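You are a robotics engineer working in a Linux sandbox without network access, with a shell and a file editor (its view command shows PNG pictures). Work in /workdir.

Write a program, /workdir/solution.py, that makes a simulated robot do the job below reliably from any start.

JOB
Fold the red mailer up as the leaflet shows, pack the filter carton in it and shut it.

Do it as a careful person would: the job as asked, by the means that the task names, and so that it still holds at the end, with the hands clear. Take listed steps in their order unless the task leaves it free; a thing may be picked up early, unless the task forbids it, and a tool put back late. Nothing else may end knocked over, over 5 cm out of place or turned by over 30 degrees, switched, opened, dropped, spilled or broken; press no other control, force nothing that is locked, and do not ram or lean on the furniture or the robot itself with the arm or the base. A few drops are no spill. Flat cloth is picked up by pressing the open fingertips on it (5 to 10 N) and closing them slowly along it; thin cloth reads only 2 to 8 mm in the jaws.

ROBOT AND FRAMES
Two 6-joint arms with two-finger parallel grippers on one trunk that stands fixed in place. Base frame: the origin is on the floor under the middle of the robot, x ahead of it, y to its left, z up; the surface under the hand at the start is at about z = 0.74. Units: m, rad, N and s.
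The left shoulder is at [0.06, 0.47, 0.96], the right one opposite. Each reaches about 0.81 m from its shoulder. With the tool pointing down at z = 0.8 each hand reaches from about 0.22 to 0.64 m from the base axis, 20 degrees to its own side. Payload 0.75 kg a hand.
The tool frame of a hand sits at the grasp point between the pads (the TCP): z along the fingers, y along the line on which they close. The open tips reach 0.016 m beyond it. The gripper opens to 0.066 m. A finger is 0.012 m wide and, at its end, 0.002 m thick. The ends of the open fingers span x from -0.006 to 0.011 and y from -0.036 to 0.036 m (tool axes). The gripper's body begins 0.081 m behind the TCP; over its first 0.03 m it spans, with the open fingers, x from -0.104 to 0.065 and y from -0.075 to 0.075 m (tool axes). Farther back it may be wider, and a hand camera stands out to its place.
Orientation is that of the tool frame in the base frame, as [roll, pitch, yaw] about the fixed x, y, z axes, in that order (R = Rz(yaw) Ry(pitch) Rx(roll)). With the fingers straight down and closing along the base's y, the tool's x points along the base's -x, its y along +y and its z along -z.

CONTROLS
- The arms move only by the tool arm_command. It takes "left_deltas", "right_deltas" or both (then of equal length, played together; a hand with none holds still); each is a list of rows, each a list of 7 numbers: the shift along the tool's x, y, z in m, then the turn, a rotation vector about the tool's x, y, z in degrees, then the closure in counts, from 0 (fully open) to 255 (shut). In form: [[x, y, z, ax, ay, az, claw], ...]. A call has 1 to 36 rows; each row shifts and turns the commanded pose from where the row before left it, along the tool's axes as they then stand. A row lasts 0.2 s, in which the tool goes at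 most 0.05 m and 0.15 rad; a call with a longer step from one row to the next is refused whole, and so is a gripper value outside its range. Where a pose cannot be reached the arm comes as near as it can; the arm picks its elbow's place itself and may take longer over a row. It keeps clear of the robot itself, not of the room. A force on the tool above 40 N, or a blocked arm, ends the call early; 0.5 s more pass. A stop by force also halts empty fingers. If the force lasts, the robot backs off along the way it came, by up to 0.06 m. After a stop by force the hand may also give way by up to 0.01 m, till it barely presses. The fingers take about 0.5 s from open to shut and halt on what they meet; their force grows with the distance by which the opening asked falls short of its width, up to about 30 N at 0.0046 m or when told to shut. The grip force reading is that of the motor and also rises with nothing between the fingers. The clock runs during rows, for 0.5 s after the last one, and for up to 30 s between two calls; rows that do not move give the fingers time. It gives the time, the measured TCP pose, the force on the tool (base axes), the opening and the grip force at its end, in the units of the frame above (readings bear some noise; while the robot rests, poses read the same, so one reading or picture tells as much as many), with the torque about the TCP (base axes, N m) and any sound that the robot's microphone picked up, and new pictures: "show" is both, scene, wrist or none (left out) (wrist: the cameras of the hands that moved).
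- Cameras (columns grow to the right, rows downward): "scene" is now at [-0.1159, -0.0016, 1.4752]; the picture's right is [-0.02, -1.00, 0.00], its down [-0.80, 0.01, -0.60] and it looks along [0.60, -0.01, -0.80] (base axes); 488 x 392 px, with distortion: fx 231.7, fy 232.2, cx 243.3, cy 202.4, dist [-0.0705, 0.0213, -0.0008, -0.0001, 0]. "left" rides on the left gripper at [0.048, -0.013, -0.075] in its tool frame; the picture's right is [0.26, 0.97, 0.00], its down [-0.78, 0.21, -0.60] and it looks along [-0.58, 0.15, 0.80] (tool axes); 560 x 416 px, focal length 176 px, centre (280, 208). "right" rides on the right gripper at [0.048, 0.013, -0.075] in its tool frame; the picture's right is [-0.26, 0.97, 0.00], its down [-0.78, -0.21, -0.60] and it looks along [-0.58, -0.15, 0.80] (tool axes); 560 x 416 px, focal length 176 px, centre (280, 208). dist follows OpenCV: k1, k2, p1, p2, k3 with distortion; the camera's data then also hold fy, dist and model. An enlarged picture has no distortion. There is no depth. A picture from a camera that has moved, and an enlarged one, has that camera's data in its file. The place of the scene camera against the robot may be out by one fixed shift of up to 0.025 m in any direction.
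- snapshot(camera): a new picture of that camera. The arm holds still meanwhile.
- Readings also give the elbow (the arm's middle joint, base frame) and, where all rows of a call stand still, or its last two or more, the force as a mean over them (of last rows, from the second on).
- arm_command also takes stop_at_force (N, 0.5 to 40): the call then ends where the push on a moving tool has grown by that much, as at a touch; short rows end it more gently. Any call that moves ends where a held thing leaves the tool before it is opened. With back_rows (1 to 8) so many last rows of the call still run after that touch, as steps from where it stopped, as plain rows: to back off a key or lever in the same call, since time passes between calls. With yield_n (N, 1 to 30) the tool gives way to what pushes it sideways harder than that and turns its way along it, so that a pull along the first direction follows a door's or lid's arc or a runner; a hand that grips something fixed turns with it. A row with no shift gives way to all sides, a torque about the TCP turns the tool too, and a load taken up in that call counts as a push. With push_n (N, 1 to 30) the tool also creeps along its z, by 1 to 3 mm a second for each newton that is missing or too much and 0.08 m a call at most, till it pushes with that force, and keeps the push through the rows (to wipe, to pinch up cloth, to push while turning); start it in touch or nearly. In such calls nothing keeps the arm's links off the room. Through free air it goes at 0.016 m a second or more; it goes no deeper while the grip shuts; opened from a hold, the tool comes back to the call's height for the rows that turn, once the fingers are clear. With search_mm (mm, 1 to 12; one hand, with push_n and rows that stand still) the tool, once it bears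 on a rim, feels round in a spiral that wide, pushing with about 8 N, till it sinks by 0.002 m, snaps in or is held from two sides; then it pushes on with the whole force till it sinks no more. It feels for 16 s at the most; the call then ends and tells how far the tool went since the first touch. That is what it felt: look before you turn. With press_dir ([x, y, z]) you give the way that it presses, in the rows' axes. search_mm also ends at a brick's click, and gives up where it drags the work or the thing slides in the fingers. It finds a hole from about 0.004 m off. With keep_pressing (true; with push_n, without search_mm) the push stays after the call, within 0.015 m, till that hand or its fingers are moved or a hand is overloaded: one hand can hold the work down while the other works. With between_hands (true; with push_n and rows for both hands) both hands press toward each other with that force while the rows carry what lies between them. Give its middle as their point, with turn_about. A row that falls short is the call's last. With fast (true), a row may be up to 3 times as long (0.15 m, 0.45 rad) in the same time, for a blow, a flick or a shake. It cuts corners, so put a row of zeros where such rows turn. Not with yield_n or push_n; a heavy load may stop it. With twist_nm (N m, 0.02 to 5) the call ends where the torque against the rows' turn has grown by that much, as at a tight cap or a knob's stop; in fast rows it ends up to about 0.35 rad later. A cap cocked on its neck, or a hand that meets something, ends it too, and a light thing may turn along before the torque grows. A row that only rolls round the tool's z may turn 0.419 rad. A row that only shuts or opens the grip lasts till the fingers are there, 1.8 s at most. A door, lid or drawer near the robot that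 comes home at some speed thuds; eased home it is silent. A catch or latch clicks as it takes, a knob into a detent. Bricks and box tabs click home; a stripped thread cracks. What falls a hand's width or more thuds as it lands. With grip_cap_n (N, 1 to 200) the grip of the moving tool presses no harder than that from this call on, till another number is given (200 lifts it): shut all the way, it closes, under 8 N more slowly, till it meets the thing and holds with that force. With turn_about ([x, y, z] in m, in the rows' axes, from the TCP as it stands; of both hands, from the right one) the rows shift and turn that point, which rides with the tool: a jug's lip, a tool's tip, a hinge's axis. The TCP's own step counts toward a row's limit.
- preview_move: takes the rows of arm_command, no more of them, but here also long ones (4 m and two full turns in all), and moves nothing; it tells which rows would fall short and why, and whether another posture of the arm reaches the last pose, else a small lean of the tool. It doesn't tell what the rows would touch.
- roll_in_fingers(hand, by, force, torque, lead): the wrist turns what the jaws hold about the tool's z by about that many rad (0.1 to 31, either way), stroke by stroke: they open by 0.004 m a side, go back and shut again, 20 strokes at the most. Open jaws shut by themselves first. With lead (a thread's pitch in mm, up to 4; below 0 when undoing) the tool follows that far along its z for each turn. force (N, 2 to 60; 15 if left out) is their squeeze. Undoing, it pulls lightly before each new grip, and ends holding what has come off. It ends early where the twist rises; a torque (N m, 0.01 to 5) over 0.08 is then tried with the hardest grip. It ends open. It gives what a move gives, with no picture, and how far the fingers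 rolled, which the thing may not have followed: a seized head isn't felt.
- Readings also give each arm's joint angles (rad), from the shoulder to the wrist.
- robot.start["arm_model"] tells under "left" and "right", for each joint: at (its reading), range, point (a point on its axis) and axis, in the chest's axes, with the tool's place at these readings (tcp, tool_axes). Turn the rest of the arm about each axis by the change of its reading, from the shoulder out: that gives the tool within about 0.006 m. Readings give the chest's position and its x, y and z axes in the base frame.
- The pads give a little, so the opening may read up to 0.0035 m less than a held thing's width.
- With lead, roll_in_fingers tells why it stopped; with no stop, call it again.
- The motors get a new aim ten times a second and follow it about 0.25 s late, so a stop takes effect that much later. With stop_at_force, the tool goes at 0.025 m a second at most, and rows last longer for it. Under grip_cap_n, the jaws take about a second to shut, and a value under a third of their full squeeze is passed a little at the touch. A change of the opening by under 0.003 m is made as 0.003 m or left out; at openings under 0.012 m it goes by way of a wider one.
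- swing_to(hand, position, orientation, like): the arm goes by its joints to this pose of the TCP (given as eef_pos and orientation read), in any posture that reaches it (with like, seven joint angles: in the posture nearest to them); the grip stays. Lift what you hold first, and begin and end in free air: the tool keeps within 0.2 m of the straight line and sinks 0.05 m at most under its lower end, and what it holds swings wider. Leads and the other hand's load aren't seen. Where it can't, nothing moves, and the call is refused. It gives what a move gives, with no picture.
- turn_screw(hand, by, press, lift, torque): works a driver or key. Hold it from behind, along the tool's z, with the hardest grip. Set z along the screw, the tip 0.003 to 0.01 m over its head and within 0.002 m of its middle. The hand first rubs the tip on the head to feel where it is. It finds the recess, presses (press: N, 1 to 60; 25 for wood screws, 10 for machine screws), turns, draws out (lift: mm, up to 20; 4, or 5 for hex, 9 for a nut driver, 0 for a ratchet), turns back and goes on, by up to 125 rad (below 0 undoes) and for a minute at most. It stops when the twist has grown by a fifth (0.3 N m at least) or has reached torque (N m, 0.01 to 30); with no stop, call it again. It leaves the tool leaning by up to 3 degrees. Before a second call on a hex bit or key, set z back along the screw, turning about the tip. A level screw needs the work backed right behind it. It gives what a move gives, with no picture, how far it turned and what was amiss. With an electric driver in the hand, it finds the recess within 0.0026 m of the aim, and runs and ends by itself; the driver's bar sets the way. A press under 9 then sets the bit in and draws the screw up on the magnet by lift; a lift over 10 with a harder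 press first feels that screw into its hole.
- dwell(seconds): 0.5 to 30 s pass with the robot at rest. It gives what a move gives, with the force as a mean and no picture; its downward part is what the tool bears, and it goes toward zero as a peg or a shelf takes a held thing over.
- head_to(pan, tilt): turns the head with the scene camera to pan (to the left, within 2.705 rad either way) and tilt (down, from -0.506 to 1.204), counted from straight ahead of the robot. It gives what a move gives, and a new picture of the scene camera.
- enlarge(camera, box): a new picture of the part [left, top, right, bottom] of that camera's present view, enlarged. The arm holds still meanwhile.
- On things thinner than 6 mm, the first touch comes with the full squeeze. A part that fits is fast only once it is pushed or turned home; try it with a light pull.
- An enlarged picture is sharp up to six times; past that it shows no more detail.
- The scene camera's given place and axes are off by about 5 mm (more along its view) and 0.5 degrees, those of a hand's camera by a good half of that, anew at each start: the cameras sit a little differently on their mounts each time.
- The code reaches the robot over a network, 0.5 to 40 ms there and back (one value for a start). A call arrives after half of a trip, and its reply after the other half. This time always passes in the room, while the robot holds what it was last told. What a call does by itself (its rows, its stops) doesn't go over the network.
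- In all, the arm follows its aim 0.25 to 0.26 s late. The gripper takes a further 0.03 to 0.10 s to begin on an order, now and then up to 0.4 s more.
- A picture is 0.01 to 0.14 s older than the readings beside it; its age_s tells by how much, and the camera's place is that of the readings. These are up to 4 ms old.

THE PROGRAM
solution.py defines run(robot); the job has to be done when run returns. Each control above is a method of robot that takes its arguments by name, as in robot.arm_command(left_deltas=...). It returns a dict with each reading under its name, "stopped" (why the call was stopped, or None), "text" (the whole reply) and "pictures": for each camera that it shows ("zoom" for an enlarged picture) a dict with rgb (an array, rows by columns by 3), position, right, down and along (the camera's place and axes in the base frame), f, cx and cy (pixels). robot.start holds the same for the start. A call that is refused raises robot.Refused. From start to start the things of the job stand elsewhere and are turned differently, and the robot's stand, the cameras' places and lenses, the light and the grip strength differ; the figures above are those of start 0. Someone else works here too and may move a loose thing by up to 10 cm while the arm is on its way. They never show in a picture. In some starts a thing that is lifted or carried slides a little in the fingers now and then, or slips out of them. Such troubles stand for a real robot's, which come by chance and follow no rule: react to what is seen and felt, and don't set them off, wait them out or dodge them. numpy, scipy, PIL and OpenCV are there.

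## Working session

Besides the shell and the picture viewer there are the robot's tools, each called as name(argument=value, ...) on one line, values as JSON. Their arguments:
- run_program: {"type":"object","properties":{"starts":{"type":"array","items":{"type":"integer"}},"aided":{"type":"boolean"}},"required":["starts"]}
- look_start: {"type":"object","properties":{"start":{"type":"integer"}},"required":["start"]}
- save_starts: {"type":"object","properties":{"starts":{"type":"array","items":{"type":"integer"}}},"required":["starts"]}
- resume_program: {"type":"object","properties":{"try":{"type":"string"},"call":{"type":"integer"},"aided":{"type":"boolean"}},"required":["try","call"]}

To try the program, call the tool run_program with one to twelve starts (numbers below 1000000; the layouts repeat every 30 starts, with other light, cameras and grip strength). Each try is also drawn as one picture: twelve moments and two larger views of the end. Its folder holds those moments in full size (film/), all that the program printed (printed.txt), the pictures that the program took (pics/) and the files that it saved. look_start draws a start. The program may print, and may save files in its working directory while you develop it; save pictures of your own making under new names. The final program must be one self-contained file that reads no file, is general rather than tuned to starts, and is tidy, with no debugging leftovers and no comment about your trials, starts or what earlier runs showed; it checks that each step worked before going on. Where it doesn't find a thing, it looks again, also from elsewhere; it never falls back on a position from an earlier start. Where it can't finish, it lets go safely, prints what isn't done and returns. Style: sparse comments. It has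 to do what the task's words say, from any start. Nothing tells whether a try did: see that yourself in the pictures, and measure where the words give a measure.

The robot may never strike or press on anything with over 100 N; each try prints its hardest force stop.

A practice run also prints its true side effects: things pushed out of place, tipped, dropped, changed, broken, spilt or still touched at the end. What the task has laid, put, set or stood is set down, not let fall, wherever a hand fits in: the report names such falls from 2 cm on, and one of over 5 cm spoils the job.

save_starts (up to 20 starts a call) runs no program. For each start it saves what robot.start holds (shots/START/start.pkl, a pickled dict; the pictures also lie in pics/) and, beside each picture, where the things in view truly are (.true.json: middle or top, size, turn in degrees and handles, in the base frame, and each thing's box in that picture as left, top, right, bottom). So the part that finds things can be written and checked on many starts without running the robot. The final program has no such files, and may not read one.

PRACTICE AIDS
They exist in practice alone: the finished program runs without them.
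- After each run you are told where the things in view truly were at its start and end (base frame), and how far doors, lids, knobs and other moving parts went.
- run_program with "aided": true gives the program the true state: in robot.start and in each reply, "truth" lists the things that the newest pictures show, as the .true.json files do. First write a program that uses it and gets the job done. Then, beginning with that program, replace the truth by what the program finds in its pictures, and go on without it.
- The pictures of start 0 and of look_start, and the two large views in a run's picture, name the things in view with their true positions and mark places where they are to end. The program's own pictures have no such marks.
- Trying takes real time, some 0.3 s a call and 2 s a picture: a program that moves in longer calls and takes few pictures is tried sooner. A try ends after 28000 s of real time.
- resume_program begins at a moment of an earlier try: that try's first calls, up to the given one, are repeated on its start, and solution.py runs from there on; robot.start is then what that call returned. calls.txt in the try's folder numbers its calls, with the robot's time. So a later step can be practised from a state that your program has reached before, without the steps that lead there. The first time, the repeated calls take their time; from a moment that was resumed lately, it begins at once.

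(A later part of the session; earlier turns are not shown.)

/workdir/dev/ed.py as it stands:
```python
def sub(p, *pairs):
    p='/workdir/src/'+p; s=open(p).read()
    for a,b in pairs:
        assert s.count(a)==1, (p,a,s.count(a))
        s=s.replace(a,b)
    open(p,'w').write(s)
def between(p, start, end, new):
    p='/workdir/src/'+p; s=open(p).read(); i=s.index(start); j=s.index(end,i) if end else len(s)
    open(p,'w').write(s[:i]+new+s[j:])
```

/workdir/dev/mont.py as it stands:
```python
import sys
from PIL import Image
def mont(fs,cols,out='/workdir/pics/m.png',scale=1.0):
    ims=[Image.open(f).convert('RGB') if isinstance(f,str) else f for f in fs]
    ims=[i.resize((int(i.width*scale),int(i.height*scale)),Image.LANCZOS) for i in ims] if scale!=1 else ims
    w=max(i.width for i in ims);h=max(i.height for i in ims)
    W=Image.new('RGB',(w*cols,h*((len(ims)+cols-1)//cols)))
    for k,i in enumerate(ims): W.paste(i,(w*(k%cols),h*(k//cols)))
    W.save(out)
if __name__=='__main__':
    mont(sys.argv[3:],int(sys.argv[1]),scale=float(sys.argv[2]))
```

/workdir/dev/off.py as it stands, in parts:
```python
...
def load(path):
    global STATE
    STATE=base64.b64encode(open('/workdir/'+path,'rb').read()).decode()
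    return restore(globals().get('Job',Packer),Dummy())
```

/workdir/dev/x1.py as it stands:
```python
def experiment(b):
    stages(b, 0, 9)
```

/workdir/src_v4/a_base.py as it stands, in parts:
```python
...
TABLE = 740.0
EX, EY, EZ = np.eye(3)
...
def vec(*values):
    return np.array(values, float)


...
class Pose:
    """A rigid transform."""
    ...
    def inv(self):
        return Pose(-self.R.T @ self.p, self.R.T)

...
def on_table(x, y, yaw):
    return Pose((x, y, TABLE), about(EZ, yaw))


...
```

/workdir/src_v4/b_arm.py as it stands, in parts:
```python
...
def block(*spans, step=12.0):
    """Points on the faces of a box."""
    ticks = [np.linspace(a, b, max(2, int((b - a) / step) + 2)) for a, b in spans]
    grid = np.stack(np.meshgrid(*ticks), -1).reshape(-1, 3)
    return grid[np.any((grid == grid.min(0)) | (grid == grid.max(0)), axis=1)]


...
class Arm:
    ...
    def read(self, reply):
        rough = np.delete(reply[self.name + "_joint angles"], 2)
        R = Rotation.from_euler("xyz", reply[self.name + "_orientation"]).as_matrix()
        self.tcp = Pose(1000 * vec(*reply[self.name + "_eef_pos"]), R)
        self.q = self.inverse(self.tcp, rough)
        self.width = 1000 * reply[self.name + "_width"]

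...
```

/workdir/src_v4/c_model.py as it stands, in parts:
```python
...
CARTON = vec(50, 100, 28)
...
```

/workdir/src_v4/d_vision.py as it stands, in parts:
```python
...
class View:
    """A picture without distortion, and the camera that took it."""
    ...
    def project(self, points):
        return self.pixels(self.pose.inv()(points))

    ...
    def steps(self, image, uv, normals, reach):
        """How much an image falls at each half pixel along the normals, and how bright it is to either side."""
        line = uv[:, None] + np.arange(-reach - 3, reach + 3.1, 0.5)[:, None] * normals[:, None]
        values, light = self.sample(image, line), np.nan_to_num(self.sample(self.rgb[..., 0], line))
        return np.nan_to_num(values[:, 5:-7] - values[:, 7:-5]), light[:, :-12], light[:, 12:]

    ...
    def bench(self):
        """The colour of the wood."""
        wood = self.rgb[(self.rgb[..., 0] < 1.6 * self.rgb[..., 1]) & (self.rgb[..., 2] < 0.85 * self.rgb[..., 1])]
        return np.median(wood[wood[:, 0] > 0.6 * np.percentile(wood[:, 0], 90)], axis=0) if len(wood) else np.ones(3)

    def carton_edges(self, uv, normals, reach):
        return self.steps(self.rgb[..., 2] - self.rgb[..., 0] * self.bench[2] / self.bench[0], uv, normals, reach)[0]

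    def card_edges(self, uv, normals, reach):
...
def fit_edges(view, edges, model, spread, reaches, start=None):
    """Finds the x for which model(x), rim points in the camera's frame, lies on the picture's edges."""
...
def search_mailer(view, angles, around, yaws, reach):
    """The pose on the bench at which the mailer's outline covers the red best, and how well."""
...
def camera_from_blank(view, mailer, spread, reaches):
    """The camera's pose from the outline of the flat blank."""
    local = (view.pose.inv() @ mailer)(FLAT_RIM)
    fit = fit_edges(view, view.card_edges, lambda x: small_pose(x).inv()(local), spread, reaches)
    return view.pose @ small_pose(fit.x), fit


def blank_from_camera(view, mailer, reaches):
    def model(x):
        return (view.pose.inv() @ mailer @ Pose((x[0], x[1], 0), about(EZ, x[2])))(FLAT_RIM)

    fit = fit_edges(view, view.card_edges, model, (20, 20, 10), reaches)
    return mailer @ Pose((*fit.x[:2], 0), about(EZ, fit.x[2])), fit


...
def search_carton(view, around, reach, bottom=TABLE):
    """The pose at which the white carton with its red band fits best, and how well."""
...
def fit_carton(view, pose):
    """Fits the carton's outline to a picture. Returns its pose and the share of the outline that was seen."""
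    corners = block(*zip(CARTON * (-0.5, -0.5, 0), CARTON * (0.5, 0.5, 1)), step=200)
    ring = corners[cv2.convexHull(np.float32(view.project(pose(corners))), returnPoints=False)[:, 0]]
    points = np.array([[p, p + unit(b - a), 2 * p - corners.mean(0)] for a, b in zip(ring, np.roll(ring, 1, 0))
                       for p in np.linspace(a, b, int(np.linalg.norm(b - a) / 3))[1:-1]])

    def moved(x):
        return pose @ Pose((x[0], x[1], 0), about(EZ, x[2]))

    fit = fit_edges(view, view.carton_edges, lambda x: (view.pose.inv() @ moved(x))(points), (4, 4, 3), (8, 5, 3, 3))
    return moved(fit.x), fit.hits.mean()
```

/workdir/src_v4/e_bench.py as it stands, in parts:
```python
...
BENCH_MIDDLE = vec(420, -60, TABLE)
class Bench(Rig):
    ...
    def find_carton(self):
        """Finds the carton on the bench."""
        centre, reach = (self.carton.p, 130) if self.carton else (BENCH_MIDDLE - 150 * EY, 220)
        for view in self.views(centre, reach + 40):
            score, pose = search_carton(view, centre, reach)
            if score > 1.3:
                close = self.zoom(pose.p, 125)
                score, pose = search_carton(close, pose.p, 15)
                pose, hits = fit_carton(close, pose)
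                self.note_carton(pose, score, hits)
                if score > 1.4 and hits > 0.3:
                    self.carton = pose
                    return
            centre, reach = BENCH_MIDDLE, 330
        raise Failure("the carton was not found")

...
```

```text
truly, at the start (base frame, m): red mailer middle [0.376, -0.019, 0.741], turned -75.0 degrees; filter carton middle [0.416, -0.303, 0.754], turned -129.0 degrees; red mailer inside top [0.38, -0.018, 0.743], turned -75.0 degrees; red mailer left outer wall middle [0.346, 0.092, 0.741], turned to -0.0 degrees (shut 90.0, open 0.0); red mailer left front ear middle [0.274, 0.064, 0.741], turned to -0.0 degrees (shut 90.0, open 0.0); red mailer left wall top middle [0.338, 0.121, 0.741], turned to -0.0 degrees (shut 90.0, open 0.0); red mailer front wall middle [0.301, -0.04, 0.741], turned to 0.0 degrees (shut 90.0, open 0.0); red mailer right inner wall middle [0.422, -0.187, 0.741], turned to -0.0 degrees (shut 90.0, open 0.0); red mailer left back ear middle [0.422, 0.105, 0.741], turned to 0.0 degrees (shut 90.0, open 0.0); red mailer back wall middle [0.452, 0.002, 0.741], turned to -0.0 degrees (shut 90.0, open 0.0); red mailer left inner wall middle [0.33, 0.149, 0.741], turned to -0.0 degrees (shut 90.0, open 0.0); red mailer right wall top middle [0.415, -0.159, 0.741], turned to -0.0 degrees (shut 90.0, open 0.0); red mailer right front ear middle [0.331, -0.143, 0.741], turned to -0.0 degrees (shut 90.0, open 0.0); red mailer right outer wall middle [0.407, -0.13, 0.741], turned to -0.0 degrees (shut 90.0, open 0.0); red mailer left lid wing middle [0.5, 0.115, 0.741], turned to 0.0 degrees (shut 90.0, open 0.0); red mailer lid middle [0.525, 0.022, 0.741], turned to -0.0 degrees (shut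 90.0, open 0.0)
truly, at the end (base frame, m): red mailer middle [0.397, 0.046, 0.741], turned -88.0 degrees; filter carton middle [0.397, 0.001, 0.786], turned 169.0 degrees; red mailer inside top [0.401, 0.046, 0.743], turned -88.0 degrees; red mailer left lid wing middle [0.443, 0.143, 0.845], turned to 6.8 degrees (shut 90.0, open 0.0); red mailer left wall top middle [0.394, 0.131, 0.795], turned to 83.9 degrees (shut 90.0, open 0.0); hair towel middle [0.426, 0.476, 0.763], its own corners [[0.406, 0.467, 0.745], [0.532, 0.379, 0.748], [0.517, 0.56, 0.745], [0.315, 0.612, 0.745]], 33% lying open; red mailer left front ear middle [0.365, 0.13, 0.767], turned to 89.4 degrees (shut 90.0, open 0.0); red mailer left outer wall middle [0.394, 0.135, 0.768], turned to 89.5 degrees (shut 90.0, open 0.0); red mailer left inner wall middle [0.394, 0.127, 0.77], turned to 95.3 degrees (shut 90.0, open 0.0); red mailer right lid wing middle [0.45, -0.048, 0.845], turned to 0.4 degrees (shut 90.0, open 0.0); red mailer right wall top middle [0.399, -0.039, 0.794], turned to 94.7 degrees (shut 90.0, open 0.0); red mailer right front ear middle [0.37, -0.04, 0.767], turned to 89.4 degrees (shut 90.0, open 0.0); red mailer right outer wall middle [0.399, -0.042, 0.768], turned to 89.5 degrees (shut 90.0, open 0.0); red mailer tuck flap middle [0.441, 0.047, 0.916], turned to 14.0 degrees (shut 90.0, open 0.0); red mailer right inner wall middle [0.399, -0.035, 0.768], turned to 84.5 degrees (shut 90.0, open 0.0); red mailer lid middle [0.448, 0.048, 0.844], turned to 1.9 degrees (shut 90.0, open 0.0)
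truly, parts that move: red mailer left outer wall turns from 90 (shut) to 0 (open) degrees: -0 at the start, -0 to 90.4 on the way, 89.5 at the end; red mailer left front ear turns from 90 (shut) to 0 (open) degrees: -0 at the start, -15.8 to 145.7 on the way, 89.4 at the end; red mailer left wall top turns from 90 (shut) to 0 (open) degrees: -0 at the start, -0 to 92.5 on the way, 83.9 at the end; red mailer front wall turns from 90 (shut) to 0 (open) degrees: 0 at the start, 0 to 142 on the way, 89.6 at the end; red mailer right inner wall turns from 90 (shut) to 0 (open) degrees: -0 at the start, -0 to 106 on the way, 84.5 at the end; red mailer left back ear turns from 90 (shut) to 0 (open) degrees: 0 at the start, -12.7 to 146.6 on the way, 89.4 at the end; red mailer back wall turns from 90 (shut) to 0 (open) degrees: -0 at the start, -0.1 to 142.2 on the way, 89.2 at the end; red mailer left inner wall turns from 90 (shut) to 0 (open) degrees: -0 at the start, -0 to 110.3 on the way, 95.3 at the end
Gave up: the carton was not found. Not done: pack the carton, fold the lid's flaps in, shut the lid.

start 43: the program ran to its end; ended at 910 s after 380 calls; force stops 0; side effects: none; picture: runs/057_start43/film.png
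truly, at the start (base frame, m): red mailer middle [0.401, -0.014, 0.741], turned 135.0 degrees; filter carton middle [0.397, -0.32, 0.754], turned 63.0 degrees; red mailer inside top [0.398, -0.017, 0.743], turned 135.0 degrees; red mailer right outer wall middle [0.319, 0.067, 0.741], turned to -0.0 degrees (shut 90.0, open 0.0); red mailer right wall top middle [0.298, 0.088, 0.741], turned to -0.0 degrees (shut 90.0, open 0.0); red mailer right front ear middle [0.378, 0.116, 0.741], turned to -0.0 degrees (shut 90.0, open 0.0); red mailer right back ear middle [0.271, 0.007, 0.741], turned to 0.0 degrees (shut 90.0, open 0.0); red mailer right inner wall middle [0.277, 0.108, 0.741], turned to -0.0 degrees (shut 90.0, open 0.0); red mailer front wall middle [0.455, 0.042, 0.741], turned to 0.0 degrees (shut 90.0, open 0.0); red mailer back wall middle [0.346, -0.07, 0.741], turned to -0.0 degrees (shut 90.0, open 0.0); red mailer left lid wing middle [0.361, -0.192, 0.741], turned to 0.0 degrees (shut 90.0, open 0.0); red mailer right lid wing middle [0.224, -0.057, 0.741], turned to -0.0 degrees (shut 90.0, open 0.0); red mailer lid middle [0.293, -0.124, 0.741], turned to -0.0 degrees (shut 90.0, open 0.0); red mailer tuck flap middle [0.242, -0.176, 0.741], turned to -0.0 degrees (shut 90.0, open 0.0); red mailer left back ear middle [0.424, -0.144, 0.741], turned to 0.0 degrees (shut 90.0, open 0.0); red mailer left outer wall middle [0.483, -0.095, 0.741], turned to -0.0 degrees (shut 90.0, open 0.0)
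truly, at the end (base frame, m): red mailer middle [0.387, 0.005, 0.741], turned -92.0 degrees; red mailer inside top [0.391, 0.005, 0.743], turned -92.0 degrees; red mailer left wall top middle [0.389, 0.09, 0.795], turned to 82.2 degrees (shut 90.0, open 0.0); red mailer left front ear middle [0.36, 0.091, 0.767], turned to 89.4 degrees (shut 90.0, open 0.0); red mailer right wall top middle [0.385, -0.08, 0.795], turned to 85.3 degrees (shut 90.0, open 0.0); red mailer left outer wall middle [0.39, 0.094, 0.768], turned to 89.5 degrees (shut 90.0, open 0.0); red mailer left inner wall middle [0.389, 0.087, 0.77], turned to 97.0 degrees (shut 90.0, open 0.0); red mailer right front ear middle [0.355, -0.079, 0.767], turned to 89.4 degrees (shut 90.0, open 0.0); red mailer left lid wing middle [0.39, 0.082, 0.773], turned to 88.8 degrees (shut 90.0, open 0.0); red mailer right outer wall middle [0.385, -0.083, 0.768], turned to 89.5 degrees (shut 90.0, open 0.0); red mailer right inner wall middle [0.385, -0.076, 0.769], turned to 93.9 degrees (shut 90.0, open 0.0); red mailer right lid wing middle [0.386, -0.072, 0.773], turned to 89.9 degrees (shut 90.0, open 0.0); red mailer left back ear middle [0.418, 0.089, 0.766], turned to 89.4 degrees (shut 90.0, open 0.0); hair towel middle [0.476, 0.476, 0.763], its own corners [[0.456, 0.467, 0.745], [0.582, 0.379, 0.748], [0.567, 0.56, 0.745], [0.365, 0.612, 0.745]], 33% lying open; red mailer front wall middle [0.335, 0.007, 0.768], turned to 89.3 degrees (shut 90.0, open 0.0); red mailer lid middle [0.388, 0.005, 0.792], turned to 91.5 degrees (shut 90.0, open 0.0)
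truly, parts that move: red mailer right outer wall turns from 90 (shut) to 0 (open) degrees: -0 at the start, -0.2 to 90.2 on the way, 89.5 at the end; red mailer right wall top turns from 90 (shut) to 0 (open) degrees: -0 at the start, -0 to 98.3 on the way, 85.3 at the end; red mailer right front ear turns from 90 (shut) to 0 (open) degrees: -0 at the start, -15.3 to 142.5 on the way, 89.4 at the end; red mailer right back ear turns from 90 (shut) to 0 (open) degrees: 0 at the start, -11.9 to 143 on the way, 89.4 at the end; red mailer right inner wall turns from 90 (shut) to 0 (open) degrees: -0 at the start, -0 to 107.8 on the way, 93.9 at the end; red mailer front wall turns from 90 (shut) to 0 (open) degrees: 0 at the start, 0 to 141.9 on the way, 89.3 at the end; red mailer back wall turns from 90 (shut) to 0 (open) degrees: -0 at the start, -0.1 to 141.8 on the way, 91.2 at the end; red mailer left lid wing turns from 90 (shut) to 0 (open) degrees: 0 at the start, 0 to 148.6 on the way, 88.8 at the end
The mailer is folded, packed and shut.
```

View /workdir/runs/057_start35/film.png

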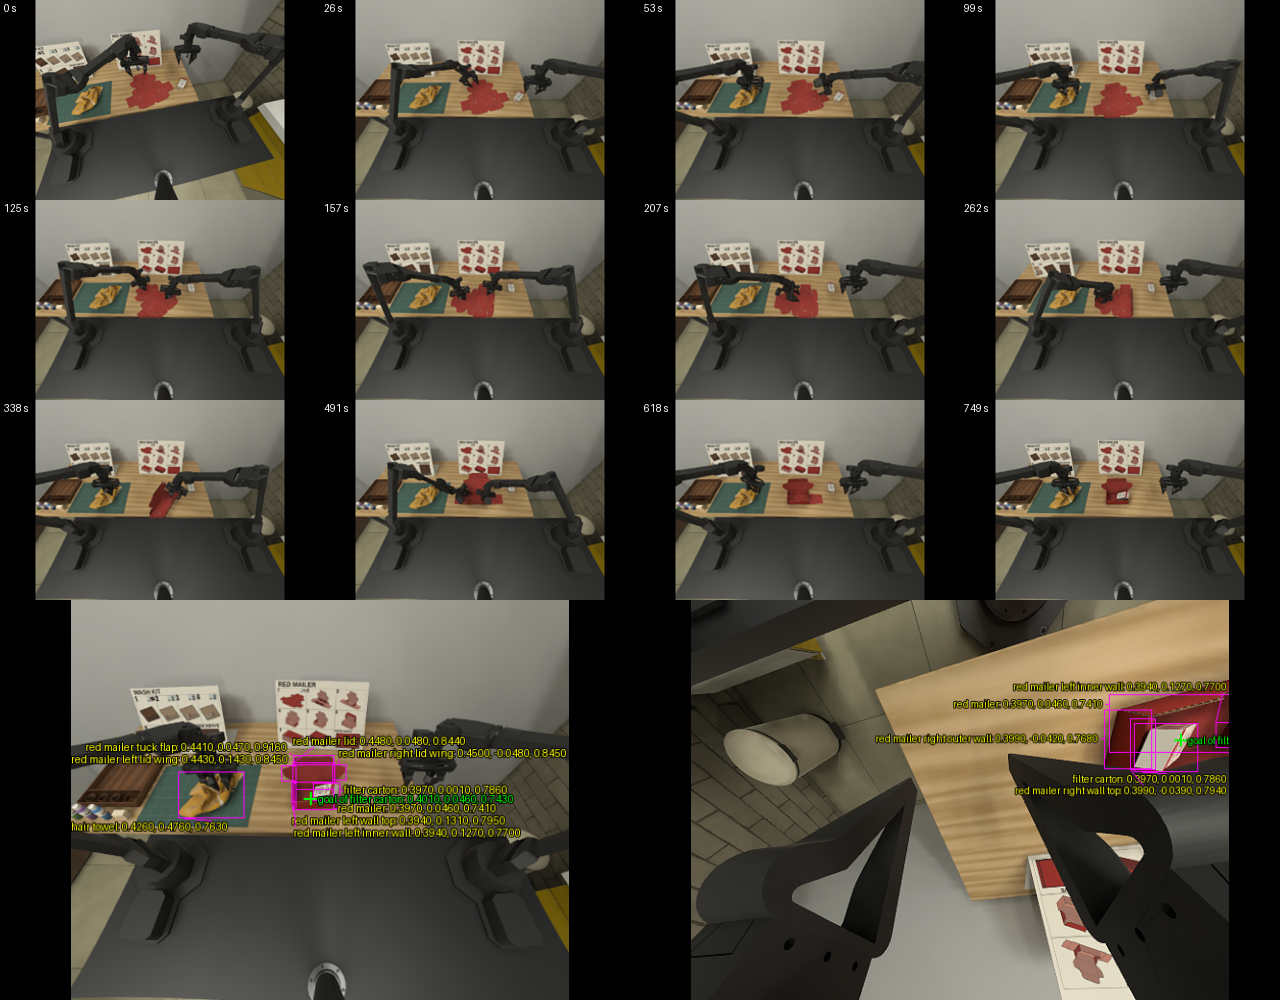

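```bash
cd /workdir; ls runs/057_start35 runs/057_start35/pics | tail -32 | tr '\n' ' '; tail -42 runs/057_start35/calls.txt | cut -c1-150; ls runs/057_start28/pics | tail -12 | tr '\n' ' '
```

```text
314_zoom.json 314_zoom.png 322_zoom.json 322_zoom.png 346_zoom.json 346_zoom.png 347_zoom.json 347_zoom.png 348_zoom.json 348_zoom.png 349_zoom.json 349_zoom.png 351_zoom.json 351_zoom.png 362_zoom.json 362_zoom.png 363_zoom.json 363_zoom.png 365_zoom.json 365_zoom.png 371_zoom.json 371_zoom.png 373_zoom.json 373_zoom.png 374_zoom.json 374_zoom.png 375_zoom.json 375_zoom.png 376_left.json 376_left.png 378_right.json 378_right.png 292 669.8 s arm_command
293 671.5 s arm_command
294 672.3 s arm_command
295 673.0 s arm_command
296 673.7 s arm_command
297 674.4 s arm_command
298 676.6 s arm_command
299 684.5 s arm_command
300 686.3 s arm_command
301 686.4 s enlarge
302 688.2 s enlarge
303 688.5 s enlarge
304 688.7 s enlarge
305 694.3 s arm_command
306 694.3 s enlarge
307 695.7 s arm_command
308 697.4 s arm_command
309 698.5 s arm_command
310 702.8 s arm_command
311 706.5 s arm_command
312 708.0 s arm_command
313 709.0 s arm_command
314 711.7 s arm_command
315 712.8 s arm_command
316 716.5 s arm_command
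317 716.6 s enlarge
318 717.2 s enlarge
319 722.0 s arm_command
320 722.1 s enlarge
321 723.7 s arm_command
322 724.8 s arm_command
323 727.2 s arm_command
324 729.4 s arm_command
325 729.4 s enlarge
326 733.1 s arm_command
327 733.1 s enlarge
328 733.3 s enlarge
329 733.6 s enlarge
330 739.2 s arm_command
331 744.4 s arm_command
332 747.2 s arm_command
333 749.2 s arm_command
037_zoom.json 037_zoom.png 038_zoom.json 038_zoom.png 042_zoom.json 042_zoom.png 043_zoom.json 043_zoom.png 044_left.json 044_left.png 047_right.json 047_right.png 
```

```bash
cd /workdir && P=runs/057_start35/pics; python3 dev/mont.py 3 0.85 $P/346_zoom.png $P/349_zoom.png $P/351_zoom.png $P/362_zoom.png $P/363_zoom.png $P/371_zoom.png; ls runs/057_start35/ runs/057_start35/film
```

```text
runs/057_start35/:
calls.txt
film
film.png
pics
printed.txt
solution.py

runs/057_start35/film:
00_0s.png
01_26s.png
02_53s.png
03_99s.png
04_125s.png
05_157s.png
06_207s.png
07_262s.png
08_338s.png
09_491s.png
10_618s.png
11_749s.png
```

View /workdir/pics/m.png

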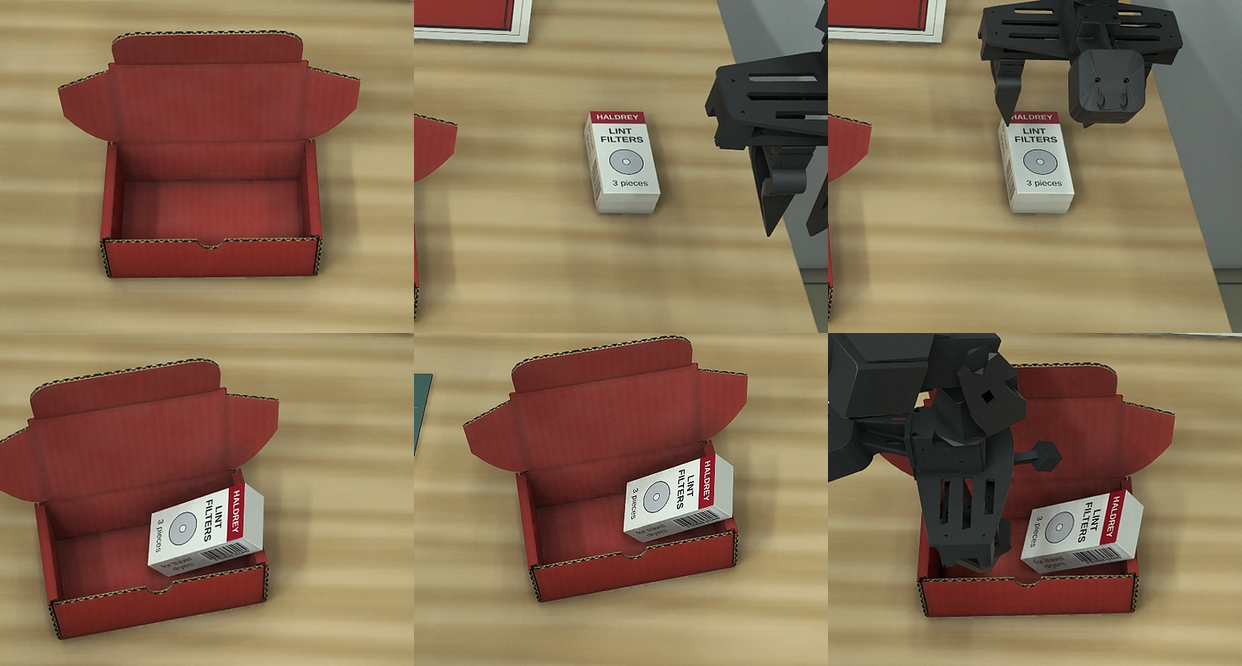

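```bash
cd /workdir && P=runs/057_start28/pics; python3 dev/mont.py 3 0.85 $P/037_zoom.png $P/038_zoom.png $P/042_zoom.png $P/043_zoom.png $P/044_left.png $P/047_right.png; cat dev/off.py; cat $P/038_zoom.json | head -c 600; ls $P | tr '\n' ' '
```

```text
import sys,glob,pickle,zlib,base64,os
src=''.join(open(f).read() for f in sorted(glob.glob('/workdir/src/*.py')))
os.chdir('/tmp')
exec(src); exec(open('/workdir/dev/devlib.py').read()); exec(open('/workdir/dev/xlib.py').read())
class Dummy:
    start={}; Refused=Exception
def load(path):
    global STATE
    STATE=base64.b64encode(open('/workdir/'+path,'rb').read()).decode()
    return restore(globals().get('Job',Packer),Dummy())
{"position": [-0.12, 0.0001, 1.4707], "right": [0.0011, -1.0, 0.0], "down": [-0.8291, -0.0009, -0.559], "along": [0.559, 0.0006, -0.8291], "f": 1245.4, "cx": -108.7, "cy": 401.5, "age_s": 0.039}000_left.json 000_left.png 000_right.json 000_right.png 000_scene.json 000_scene.png 003_scene.json 003_scene.png 004_zoom.json 004_zoom.png 005_zoom.json 005_zoom.png 006_left.json 006_left.png 007_left.json 007_left.png 009_left.json 009_left.png 010_left.json 010_left.png 011_left.json 011_left.png 013_left.json 013_left.png 014_left.json 014_left.png 016_left.json 016_left.png 017_left.json 017_left.png 020_zoom.json 020_zoom.png 021_right.json 021_right.png 023_right.json 023_right.png 024_right.json 024_right.png 026_right.json 026_right.png 027_right.json 027_right.png 029_right.json 029_right.png 030_right.json 030_right.png 032_right.json 032_right.png 033_right.json 033_right.png 036_zoom.json 036_zoom.png 037_zoom.json 037_zoom.png 038_zoom.json 038_zoom.png 042_zoom.json 042_zoom.png 043_zoom.json 043_zoom.png 044_left.json 044_left.png 047_right.json 047_right.png 
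```

View /workdir/pics/m.png

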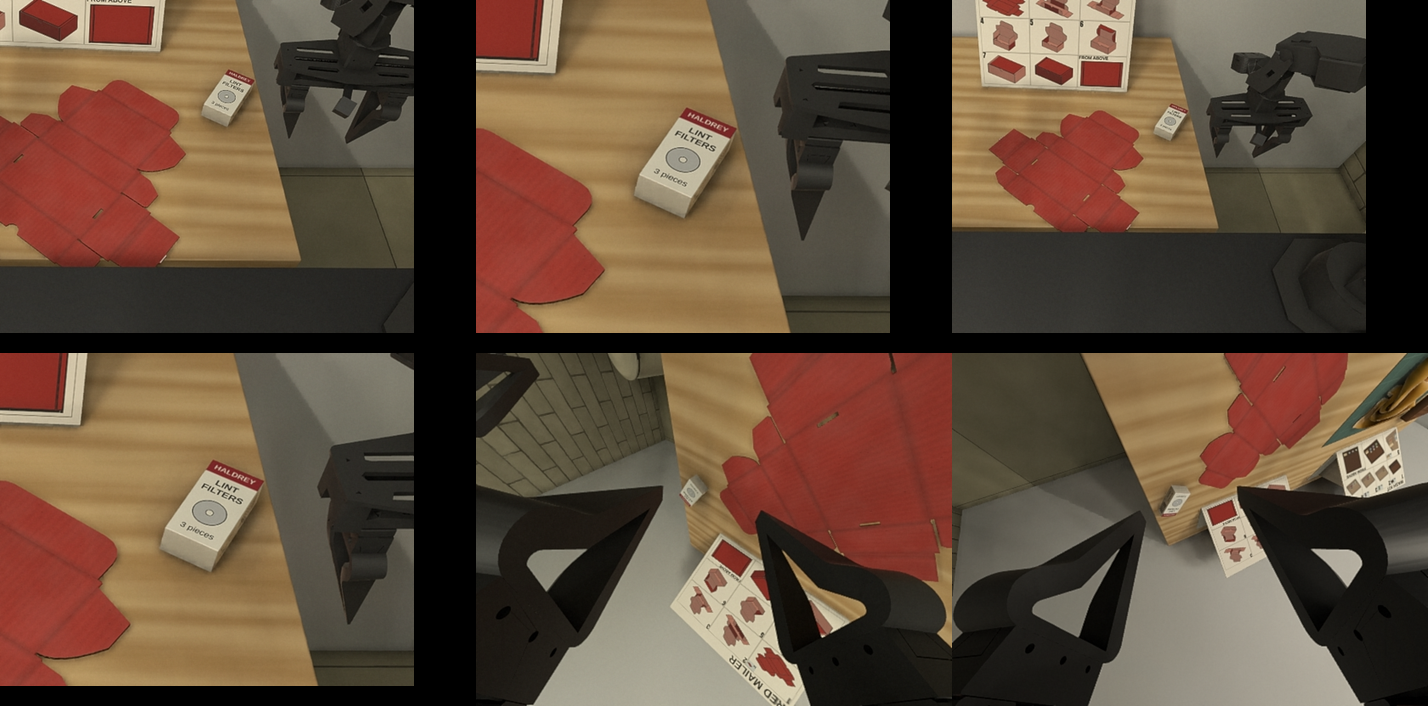

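```bash
cd /workdir && cat > dev/pic.py <<'EOF'
exec(open('/workdir/dev/off.py').read())
import json
from PIL import Image
def pic(path):
    d=json.load(open('/workdir/'+path+'.json')); d['rgb']=np.array(Image.open('/workdir/'+path+'.png').convert('RGB')); return d
def eye_of(run):
    zs=sorted(glob.glob('/workdir/'+run+'/pics/*_zoom.png'))[:2]
    a,c=(View(pic(z[9:-4])) for z in zs)
    middle=vec(400,0,TABLE)
    score,pose=search_mailer(a,{},middle,np.arange(-180,180,4),280)
    pose,_=blank_from_camera(c,pose,(16,12,8,6))
    eye,fit=camera_from_blank(c,pose,np.r_[[25]*3,np.radians([1.5]*3)],(10,8,5,3,3,3))
    return eye,pose
EOF
cat > /tmp/t.py <<'EOF'
exec(open('/workdir/dev/pic.py').read())
R='runs/057_start28'; eye,m=eye_of(R)
for n in ('038','043'):
    v=View(pic(R+'/pics/%s_zoom'%n),eye)
    s,p=search_carton(v,vec(540,-277,740),15); q,h=fit_carton(v,p); print(s,p.p,p.yaw,q.p,q.yaw,h,v.bench)
    r,g,b=v.rgb.transpose(2,0,1)
    w=(b/r)/(v.bench[2]/v.bench[0])
    Image.fromarray(np.uint8(np.clip((w-0.8)*200,0,255))).save('/workdir/pics/w.png')
EOF
python3 /tmp/t.py; python3 dev/mont.py 2 1 pics/w.png runs/057_start28/pics/043_zoom.png
```

```text
1.5562262535095215 [ 555.  -264.5  740. ] -120.00000000000001 [ 562.2 -267.8  740. ] -119.88884386596655 0.28846153846153844 [155.6 124.3  79.5]
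1.5614925622940063 [ 555.  -264.5  740. ] -120.00000000000001 [ 562.2 -267.8  740. ] -119.8801187679442 0.28846153846153844 [155.8 124.4  79.6]
```

View /workdir/pics/m.png

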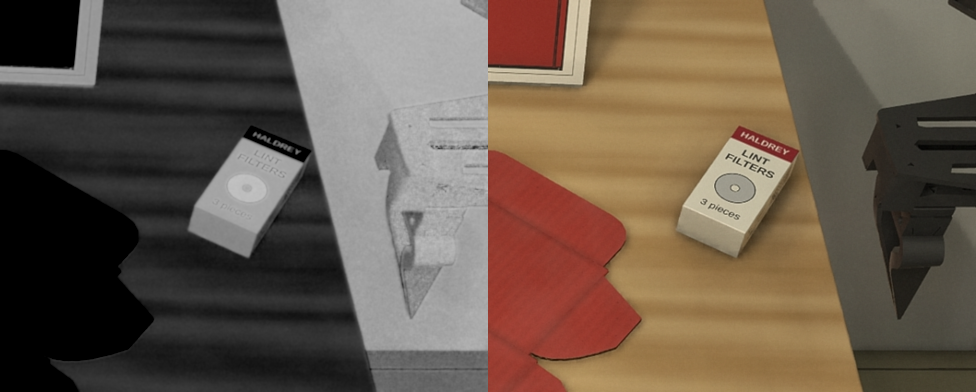

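```bash
cd /workdir && cat > /tmp/t.py <<'EOF'
exec(open('/workdir/dev/pic.py').read())
R='runs/057_start28'; eye,m=eye_of(R); print(m.p,m.yaw)
v=View(pic(R+'/pics/037_zoom'),eye); s,p=search_carton(v,BENCH_MIDDLE-150*EY,220); print(s,p.p,p.yaw)
v=View(pic(R+'/pics/038_zoom'),eye); s,p=search_carton(v,p.p,15); q,h=fit_carton(v,p); print(s,p.p,p.yaw,q.p,q.yaw,h)
im=cv2.resize(np.uint8(v.rgb),None,fx=3,fy=3,interpolation=cv2.INTER_CUBIC)
c=block(*zip(CARTON*(-.5,-.5,0),CARTON*(.5,.5,1)),step=200)
for u in v.project(q(c)): cv2.circle(im,tuple(np.int32((u+.5)*3)),3,(0,255,0),-1)
Image.fromarray(im[300:850,450:1050]).save('/workdir/pics/w.png')
EOF
python3 /tmp/t.py; grep -h CARTON runs/056*/log.txt | awk '{print $(NF-4),$(NF-3),$(NF-2)}' | grep -o "h[0-9.]*" | sort | uniq -c | tr '\n' ' '
```

```text
[384.7  23.1 740. ] -129.8003859770656
1.7753381729125977 [ 560.  -267.5  740. ] -120.00000000000001
1.8435587882995605 [ 562.5 -267.5  740. ] -120.00000000000001 [ 562.3 -267.8  740. ] -119.88855652950355 0.28846153846153844
      1 h0.07       1 h0.40       1 h0.41       1 h0.45       1 h0.46       1 h0.57       1 h0.58       1 h0.59       1 h0.62       1 h0.64       1 h0.66       1 h0.67       3 h0.68       2 h0.69       2 h0.70       2 h0.71       2 h0.72       3 h0.74       1 h0.76       2 h0.77       3 h0.78       4 h0.79       7 h0.80       8 h0.81       5 h0.82       1 h0.83       1 h0.91 
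```

View /workdir/pics/w.png

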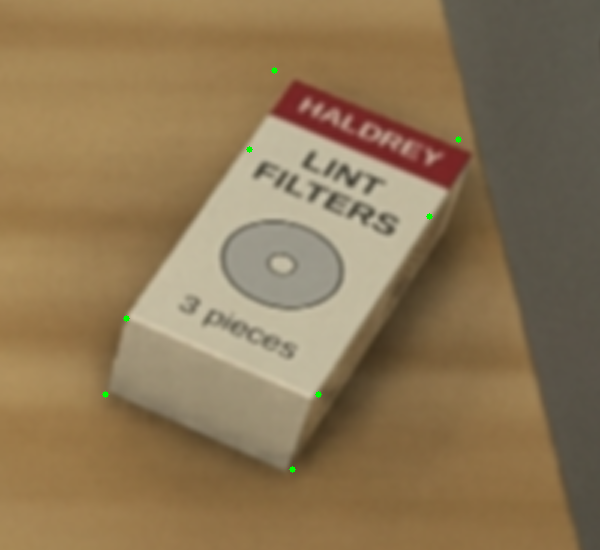

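```bash
cd /workdir && python3 - <<'EOF'
import json,glob
for s in range(30):
    f=glob.glob(f'shots/{s}/pics/*scene.true.json')
    t=json.load(open(f[0])); t=t if isinstance(t,list) else t.get('things',t)
    c=[x for x in t if x['name']=='filter carton']; m=[x for x in t if x['name']=='red mailer']
    print(s,[ (x.get('size'),x['centre'],x['yaw']) for x in c],[x.get('size') for x in m])
EOF
```

```text
0 [([0.05, 0.1, 0.028], [0.503, -0.26, 0.754], -161.0)] [[0.176, 0.103, 0.003]]
1 [([0.05, 0.1, 0.028], [0.298, -0.257, 0.754], 150.0)] [[0.176, 0.103, 0.003]]
2 [([0.05, 0.1, 0.028], [0.428, -0.268, 0.754], 60.0)] [[0.176, 0.103, 0.003]]
3 [([0.05, 0.1, 0.028], [0.383, -0.232, 0.754], -70.0)] [[0.176, 0.103, 0.003]]
4 [([0.05, 0.1, 0.028], [0.44, -0.258, 0.754], 113.0)] [[0.176, 0.103, 0.003]]
5 [([0.05, 0.1, 0.028], [0.416, -0.303, 0.754], -129.0)] [[0.176, 0.103, 0.003]]
6 [([0.05, 0.1, 0.028], [0.343, -0.255, 0.754], 91.0)] [[0.176, 0.103, 0.003]]
7 [([0.05, 0.1, 0.028], [0.472, -0.268, 0.754], -114.0)] [[0.176, 0.103, 0.003]]
8 [([0.05, 0.1, 0.028], [0.409, -0.227, 0.754], 76.0)] [[0.176, 0.103, 0.003]]
9 [([0.05, 0.1, 0.028], [0.502, -0.257, 0.754], 96.0)] [[0.176, 0.103, 0.003]]
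10 [([0.05, 0.1, 0.028], [0.49, -0.276, 0.754], -47.0)] [[0.176, 0.103, 0.003]]
11 [([0.05, 0.1, 0.028], [0.462, -0.269, 0.754], 82.0)] [[0.176, 0.103, 0.003]]
12 [([0.05, 0.1, 0.028], [0.524, -0.291, 0.754], 148.0)] [[0.176, 0.103, 0.003]]
13 [([0.05, 0.1, 0.028], [0.397, -0.32, 0.754], 63.0)] [[0.176, 0.103, 0.003]]
14 [([0.05, 0.1, 0.028], [0.474, -0.262, 0.754], 90.0)] [[0.176, 0.103, 0.003]]
15 [([0.05, 0.1, 0.028], [0.438, -0.249, 0.754], -47.0)] [[0.176, 0.103, 0.003]]
16 [([0.05, 0.1, 0.028], [0.45, -0.255, 0.754], 43.0)] [[0.176, 0.103, 0.003]]
17 [([0.05, 0.1, 0.028], [0.472, -0.243, 0.754], 105.0)] [[0.176, 0.103, 0.003]]
18 [([0.05, 0.1, 0.028], [0.345, -0.288, 0.754], 39.0)] [[0.176, 0.103, 0.003]]
19 [([0.05, 0.1, 0.028], [0.377, -0.326, 0.754], 134.0)] [[0.176, 0.103, 0.003]]
20 [([0.05, 0.1, 0.028], [0.338, -0.258, 0.754], 122.0)] [[0.176, 0.103, 0.003]]
21 [([0.05, 0.1, 0.028], [0.437, -0.262, 0.754], 25.0)] [[0.176, 0.103, 0.003]]
22 [([0.05, 0.1, 0.028], [0.509, -0.244, 0.754], 13.0)] [[0.176, 0.103, 0.003]]
23 [([0.05, 0.1, 0.028], [0.345, -0.266, 0.754], -50.0)] [[0.176, 0.103, 0.003]]
24 [([0.05, 0.1, 0.028], [0.398, -0.262, 0.754], -91.0)] [[0.176, 0.103, 0.003]]
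25 [([0.05, 0.1, 0.028], [0.335, -0.271, 0.754], 117.0)] [[0.176, 0.103, 0.003]]
26 [([0.05, 0.1, 0.028], [0.275, -0.254, 0.754], 85.0)] [[0.176, 0.103, 0.003]]
27 [([0.05, 0.1, 0.028], [0.522, -0.243, 0.754], 6.0)] [[0.176, 0.103, 0.003]]
28 [([0.05, 0.1, 0.028], [0.54, -0.277, 0.754], -123.0)] [[0.176, 0.103, 0.003]]
29 [([0.05, 0.1, 0.028], [0.407, -0.276, 0.754], -113.0)] [[0.176, 0.103, 0.003]]
```

```bash
cd /workdir && cat > dev/cartonset.py <<'EOF'
exec(open('/workdir/dev/pic.py').read())
out=[]
for R in sorted(glob.glob('/workdir/runs/05[467]_start*')):
    R=R[9:]; s=int(R.split('start')[1])%30
    t=json.load(open(glob.glob(f'/workdir/shots/{s}/pics/*scene.true.json')[0])); t=t if isinstance(t,list) else t['things']
    T={x['name']:on_table(1000*x['centre'][0],1000*x['centre'][1],x['yaw']) for x in t if x['name'] in('red mailer','filter carton')}
    eye,m=eye_of(R); c=m@T['red mailer'].inv()@T['filter carton']
    zs=sorted(glob.glob('/workdir/'+R+'/pics/*_zoom.png'))
    out.append((R,(eye.p,eye.R),(c.p,c.R),[z[9:-4] for z in zs[4:7]]))
pickle.dump(out,open('/workdir/dev/cartonset.pkl','wb'))
EOF
time python3 dev/cartonset.py
cat > dev/ct.py <<'EOF'
exec(open('/workdir/dev/pic.py').read())
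for R,e,c,zs in pickle.load(open('/workdir/dev/cartonset.pkl','rb')):
    eye,c=Pose(*e),Pose(*c); w=View(pic(zs[0]),eye); v=View(pic(zs[1]),eye)
    s0,p=search_carton(w,BENCH_MIDDLE-150*EY,220)
    s,p=search_carton(v,p.p,15); q,h=fit_carton(v,p); d=c.inv()@q; txt=''
    if os.path.exists('/workdir/'+zs[2]+'.png'):
        q2,h2=fit_carton(View(pic(zs[2]),eye),q); d2=q.inv()@q2; txt='watch h%.2f %s'%(h2,d2.p[:2])
    print(R[5:],'s%.2f %.2f h%.2f'%(s0,s,h),d.p[:2],'%.1f'%d.yaw,txt)
EOF
time python3 dev/ct.py
```

```text
054_start0 s2.02 2.01 h0.62 [-0.  -0.1] 1.2 watch h0.63 [-0.1  0.1]
054_start12 s1.88 2.02 h0.50 [-1.8 -2.6] 0.9 watch h0.00 [0. 0.]
054_start13 s1.87 1.88 h0.68 [-1.3  1.7] -0.8 watch h0.63 [-0.3 -0.1]
054_start18 s1.72 1.83 h0.51 [ 1.1 -1.1] 0.3 watch h0.00 [0. 0.]
054_start2 s1.89 1.87 h0.78 [-0.1 -0.2] 0.2 watch h0.05 [0.2 1.9]
054_start23 s1.88 1.97 h0.43 [0.9 0. ] 0.5 watch h0.00 [0. 0.]
054_start25 s1.87 1.97 h0.74 [-1.3 -1.3] -0.1 watch h0.62 [ 0.  -0.2]
054_start3 s2.03 2.02 h0.75 [0. 1.] 0.0 watch h0.75 [0. 0.]
054_start4 s1.89 1.97 h0.85 [-0.5 -3.6] 0.4 watch h0.78 [ 0.1 -0.5]
054_start5 s1.90 1.94 h0.38 [-0.9 -0.6] 1.9 watch h0.37 [-0.   0.1]
054_start7 s2.02 2.02 h0.77 [ 1.1 -0.6] -0.1 watch h0.77 [-0.  0.]
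054_start9 s1.89 2.01 h0.82 [0.1 1.1] -1.0 watch h0.42 [-0.3  0.8]
056_start1 s1.98 2.09 h0.67 [-3.8 -1.2] 0.2 watch h0.57 [-0.1 -0. ]
056_start10 s1.96 2.07 h0.45 [ 0.5 -1.8] -0.6 watch h0.46 [0. 0.]
056_start11 s1.88 1.89 h0.80 [-0.5 -0.8] -0.6 watch h0.66 [-0.  -0.1]
056_start13 s1.88 1.88 h0.68 [-1.3  1.7] -0.8 watch h0.64 [-0.3 -0. ]
056_start14 s2.20 2.11 h0.71 [ 1.  -1.2] -0.5 watch h0.74 [ 0.  -0.1]
056_start15 s2.04 2.02 h0.40 [1.1 2.3] 0.0 watch h0.41 [-0.   0.2]
056_start16 s2.03 1.97 h0.81 [ 2.  -1.8] 0.7 watch h0.71 [ 0.2 -0.2]
056_start17 s1.88 1.95 h0.80 [ 0.4 -1.8] 0.1 watch h0.82 [ 0.  -0.1]
056_start19 s1.96 2.05 h0.58 [-1.6  0.4] -0.0 watch h0.59 [0.  0.1]
056_start6 s1.99 2.06 h0.72 [-1.  -1.7] 0.3 watch h0.76 [ 0.1 -0.1]
056_start8 s1.94 1.96 h0.72 [-0.4  0.1] -0.2 watch h0.62 [-0.3  0. ]
056_start9 s1.90 2.01 h0.83 [0.1 1.1] -1.0 watch h0.42 [-0.3  0.8]
057_start20 s1.95 2.03 h0.80 [-2.3 -1.7] 0.9 watch h0.59 [-0.1 -0. ]
057_start21 s1.88 1.94 h0.95 [ 0.1 -0.6] 0.5 watch h0.84 [-0.2 -0.3]
057_start22 s2.02 2.03 h0.57 [-0.6 -0.4] -0.1 watch h0.57 [-0.  -0.1]
057_start24 s1.91 1.97 h0.80 [ 0.7 -1.6] -0.6 watch h0.00 [0. 0.]
057_start26 s1.78 1.84 h0.78 [ 1.  -0.2] -0.7 watch h0.66 [ 0.  -0.7]
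057_start27 s1.98 2.06 h0.61 [0.2 1.2] -0.2 watch h0.57 [ 0.1 -0.7]
057_start28 s1.78 1.84 h0.29 [-6.3  1.4] 3.9 watch h0.57 [ 0.6 -0.7]
057_start29 s1.92 1.97 h0.69 [ 1.2 -1.4] -0.6 watch h0.69 [0. 0.]
057_start30 s2.03 2.06 h0.70 [-0.1 -0.1] 1.1 watch h0.70 [-0.1  0. ]
057_start32 s1.89 1.87 h0.74 [-0.  -0.1] 0.3 watch h0.00 [0. 0.]
057_start35 s1.87 1.93 h0.42 [-0.6 -0.8] 1.5 watch h0.00 [0. 0.]
057_start43 s1.82 1.88 h0.90 [-1.2  1.6] -0.7 watch h0.71 [-0.2 -0.3]
real	0m19.928s
user	0m18.659s
sys	0m0.354s

real	0m16.684s
user	0m16.006s
sys	0m0.169s
```

```bash
cd /workdir && python3 - <<'EOF'
exec(open('dev/ed.py').read())
sub('d_vision.py',
('''        return self.steps(self.rgb[..., 2] - self.rgb[..., 0] * self.bench[2] / self.bench[0], uv, normals, reach)[0]
''','''        r, g, b = (self.rgb / self.bench).transpose(2, 0, 1)
        return self.steps(80 * np.maximum(b - r, 1.5 * (r - g)), uv, normals, reach)[0]
'''),
('''    fit = fit_edges(view, view.carton_edges, lambda x: (view.pose.inv() @ moved(x))(points), (4, 4, 3), (8, 5, 3, 3))
    return moved(fit.x), fit.hits.mean()
''','''    fits = [fit_edges(view, view.carton_edges, lambda x: (view.pose.inv() @ moved(x))(points), (4, 4, 4), (8, 5, 3, 3),
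                      (0, 0, yaw)) for yaw in (0, -3, 3)]
    fit = max(fits, key=lambda fit: fit.hits.sum())
    return moved(fit.x), fit.hits.mean()
'''))
EOF
python3 dev/ct.py | cut -c1-70 | paste - - 
```

```text
054_start0 s2.02 2.01 h0.61 [ 0.2 -1.5] 1.0 watch h0.62 [-0.3  1.4]	054_start12 s1.88 2.02 h0.64 [-1.3 -2.9] 2.0 watch h0.00 [0. 0.]
054_start13 s1.87 1.88 h0.66 [-1.3  1.7] -0.9 watch h0.66 [-0.4 -0.1]	054_start18 s1.72 1.83 h0.54 [ 1.1 -1.1] 0.3 watch h0.00 [0. 0.]
054_start2 s1.89 1.87 h0.81 [-0.1 -0.2] 0.2 watch h0.05 [0.2 1.3]	054_start23 s1.88 1.97 h0.62 [ 0.7 -0.6] 0.6 watch h0.00 [0. 0.]
054_start25 s1.87 1.97 h0.79 [-0.8 -1.1] -0.9 watch h0.62 [-0.4 -0.4]	054_start3 s2.03 2.02 h0.73 [-0.   0.9] 0.0 watch h0.76 [0.  0.1]
054_start4 s1.89 1.97 h0.89 [-0.2 -3.8] -0.2 watch h0.78 [-0.  -0.3]	054_start5 s1.90 1.94 h0.56 [ 0.8 -0.8] -0.2 watch h0.53 [-0.   0.1]
054_start7 s2.02 2.02 h0.87 [ 1.1 -0.7] -0.1 watch h0.87 [-0. -0.]	054_start9 s1.89 2.01 h0.91 [0.2 1.2] -1.2 watch h0.42 [-0.4  0.6]
056_start1 s1.98 2.09 h0.86 [-3.8 -1.3] 0.2 watch h0.70 [-0.1 -0. ]	056_start10 s1.96 2.07 h0.73 [-0.2 -2.4] -0.3 watch h0.59 [0.7 0.3]
056_start11 s1.88 1.89 h0.85 [-0.5 -0.8] -0.7 watch h0.71 [ 0.  -0.1]	056_start13 s1.88 1.88 h0.65 [-1.3  1.7] -0.9 watch h0.67 [-0.4 -0. ]
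056_start14 s2.20 2.11 h0.72 [ 1.1 -1.1] -0.7 watch h0.76 [ 0.  -0.1]	056_start15 s2.04 2.02 h0.62 [0.5 1.9] -0.1 watch h0.46 [0.6 0.1]
056_start16 s2.03 1.97 h0.86 [ 2.  -1.7] 0.7 watch h0.74 [ 0.1 -0.3]	056_start17 s1.88 1.95 h0.80 [ 0.6 -1.8] -0.1 watch h0.80 [ 0.  -0.1]
056_start19 s1.96 2.05 h0.57 [-1.6  0.4] -0.1 watch h0.59 [0.  0.1]	056_start6 s1.99 2.06 h0.76 [-0.9 -1.6] 0.1 watch h0.77 [ 0.1 -0.2]
056_start8 s1.94 1.96 h0.70 [-0.3  0.2] -0.3 watch h0.49 [-0.4  0. ]	056_start9 s1.90 2.01 h0.89 [0.2 1.3] -1.2 watch h0.42 [-0.4  0.7]
057_start20 s1.95 2.03 h0.84 [-2.  -1.7] 0.6 watch h0.65 [-0.2 -0. ]	057_start21 s1.88 1.94 h0.88 [-0.1 -0.4] 1.1 watch h0.85 [-0.1 -0.4]
057_start22 s2.02 2.03 h0.62 [-1.  -0.3] 1.0 watch h0.57 [ 0.4 -0.1]	057_start24 s1.91 1.97 h0.79 [ 0.6 -1.7] -0.6 watch h0.00 [0. 0.]
057_start26 s1.78 1.84 h0.83 [ 1.  -0.2] -0.7 watch h0.75 [ 0.1 -0.6]	057_start27 s1.98 2.06 h0.60 [0.2 1.3] -0.0 watch h0.56 [ 0.  -0.8]
057_start28 s1.78 1.84 h0.57 [-3.8  1.4] 0.7 watch h0.70 [-0.8 -0.7]	057_start29 s1.92 1.97 h0.75 [ 1.2 -1.6] -0.6 watch h0.74 [0.  0.2]
057_start30 s2.03 2.06 h0.67 [ 0.  -0.2] 1.1 watch h0.71 [-0.1  0.2]	057_start32 s1.89 1.87 h0.74 [-0.  -0.1] 0.3 watch h0.00 [0. 0.]
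057_start35 s1.87 1.93 h0.55 [ 0.6 -1. ] -0.1 watch h0.00 [0. 0.]	057_start43 s1.82 1.88 h0.98 [-1.2  1.6] -0.6 watch h0.72 [-0.2 -0.3]
```

```bash
cd /workdir && sed -i 's/if score > 1.4 and hits > 0.3:/if score > 1.4 and hits > 0.25:/' src/e_bench.py && ./x.sh dev/x1.py
```

```text
(no output)
```

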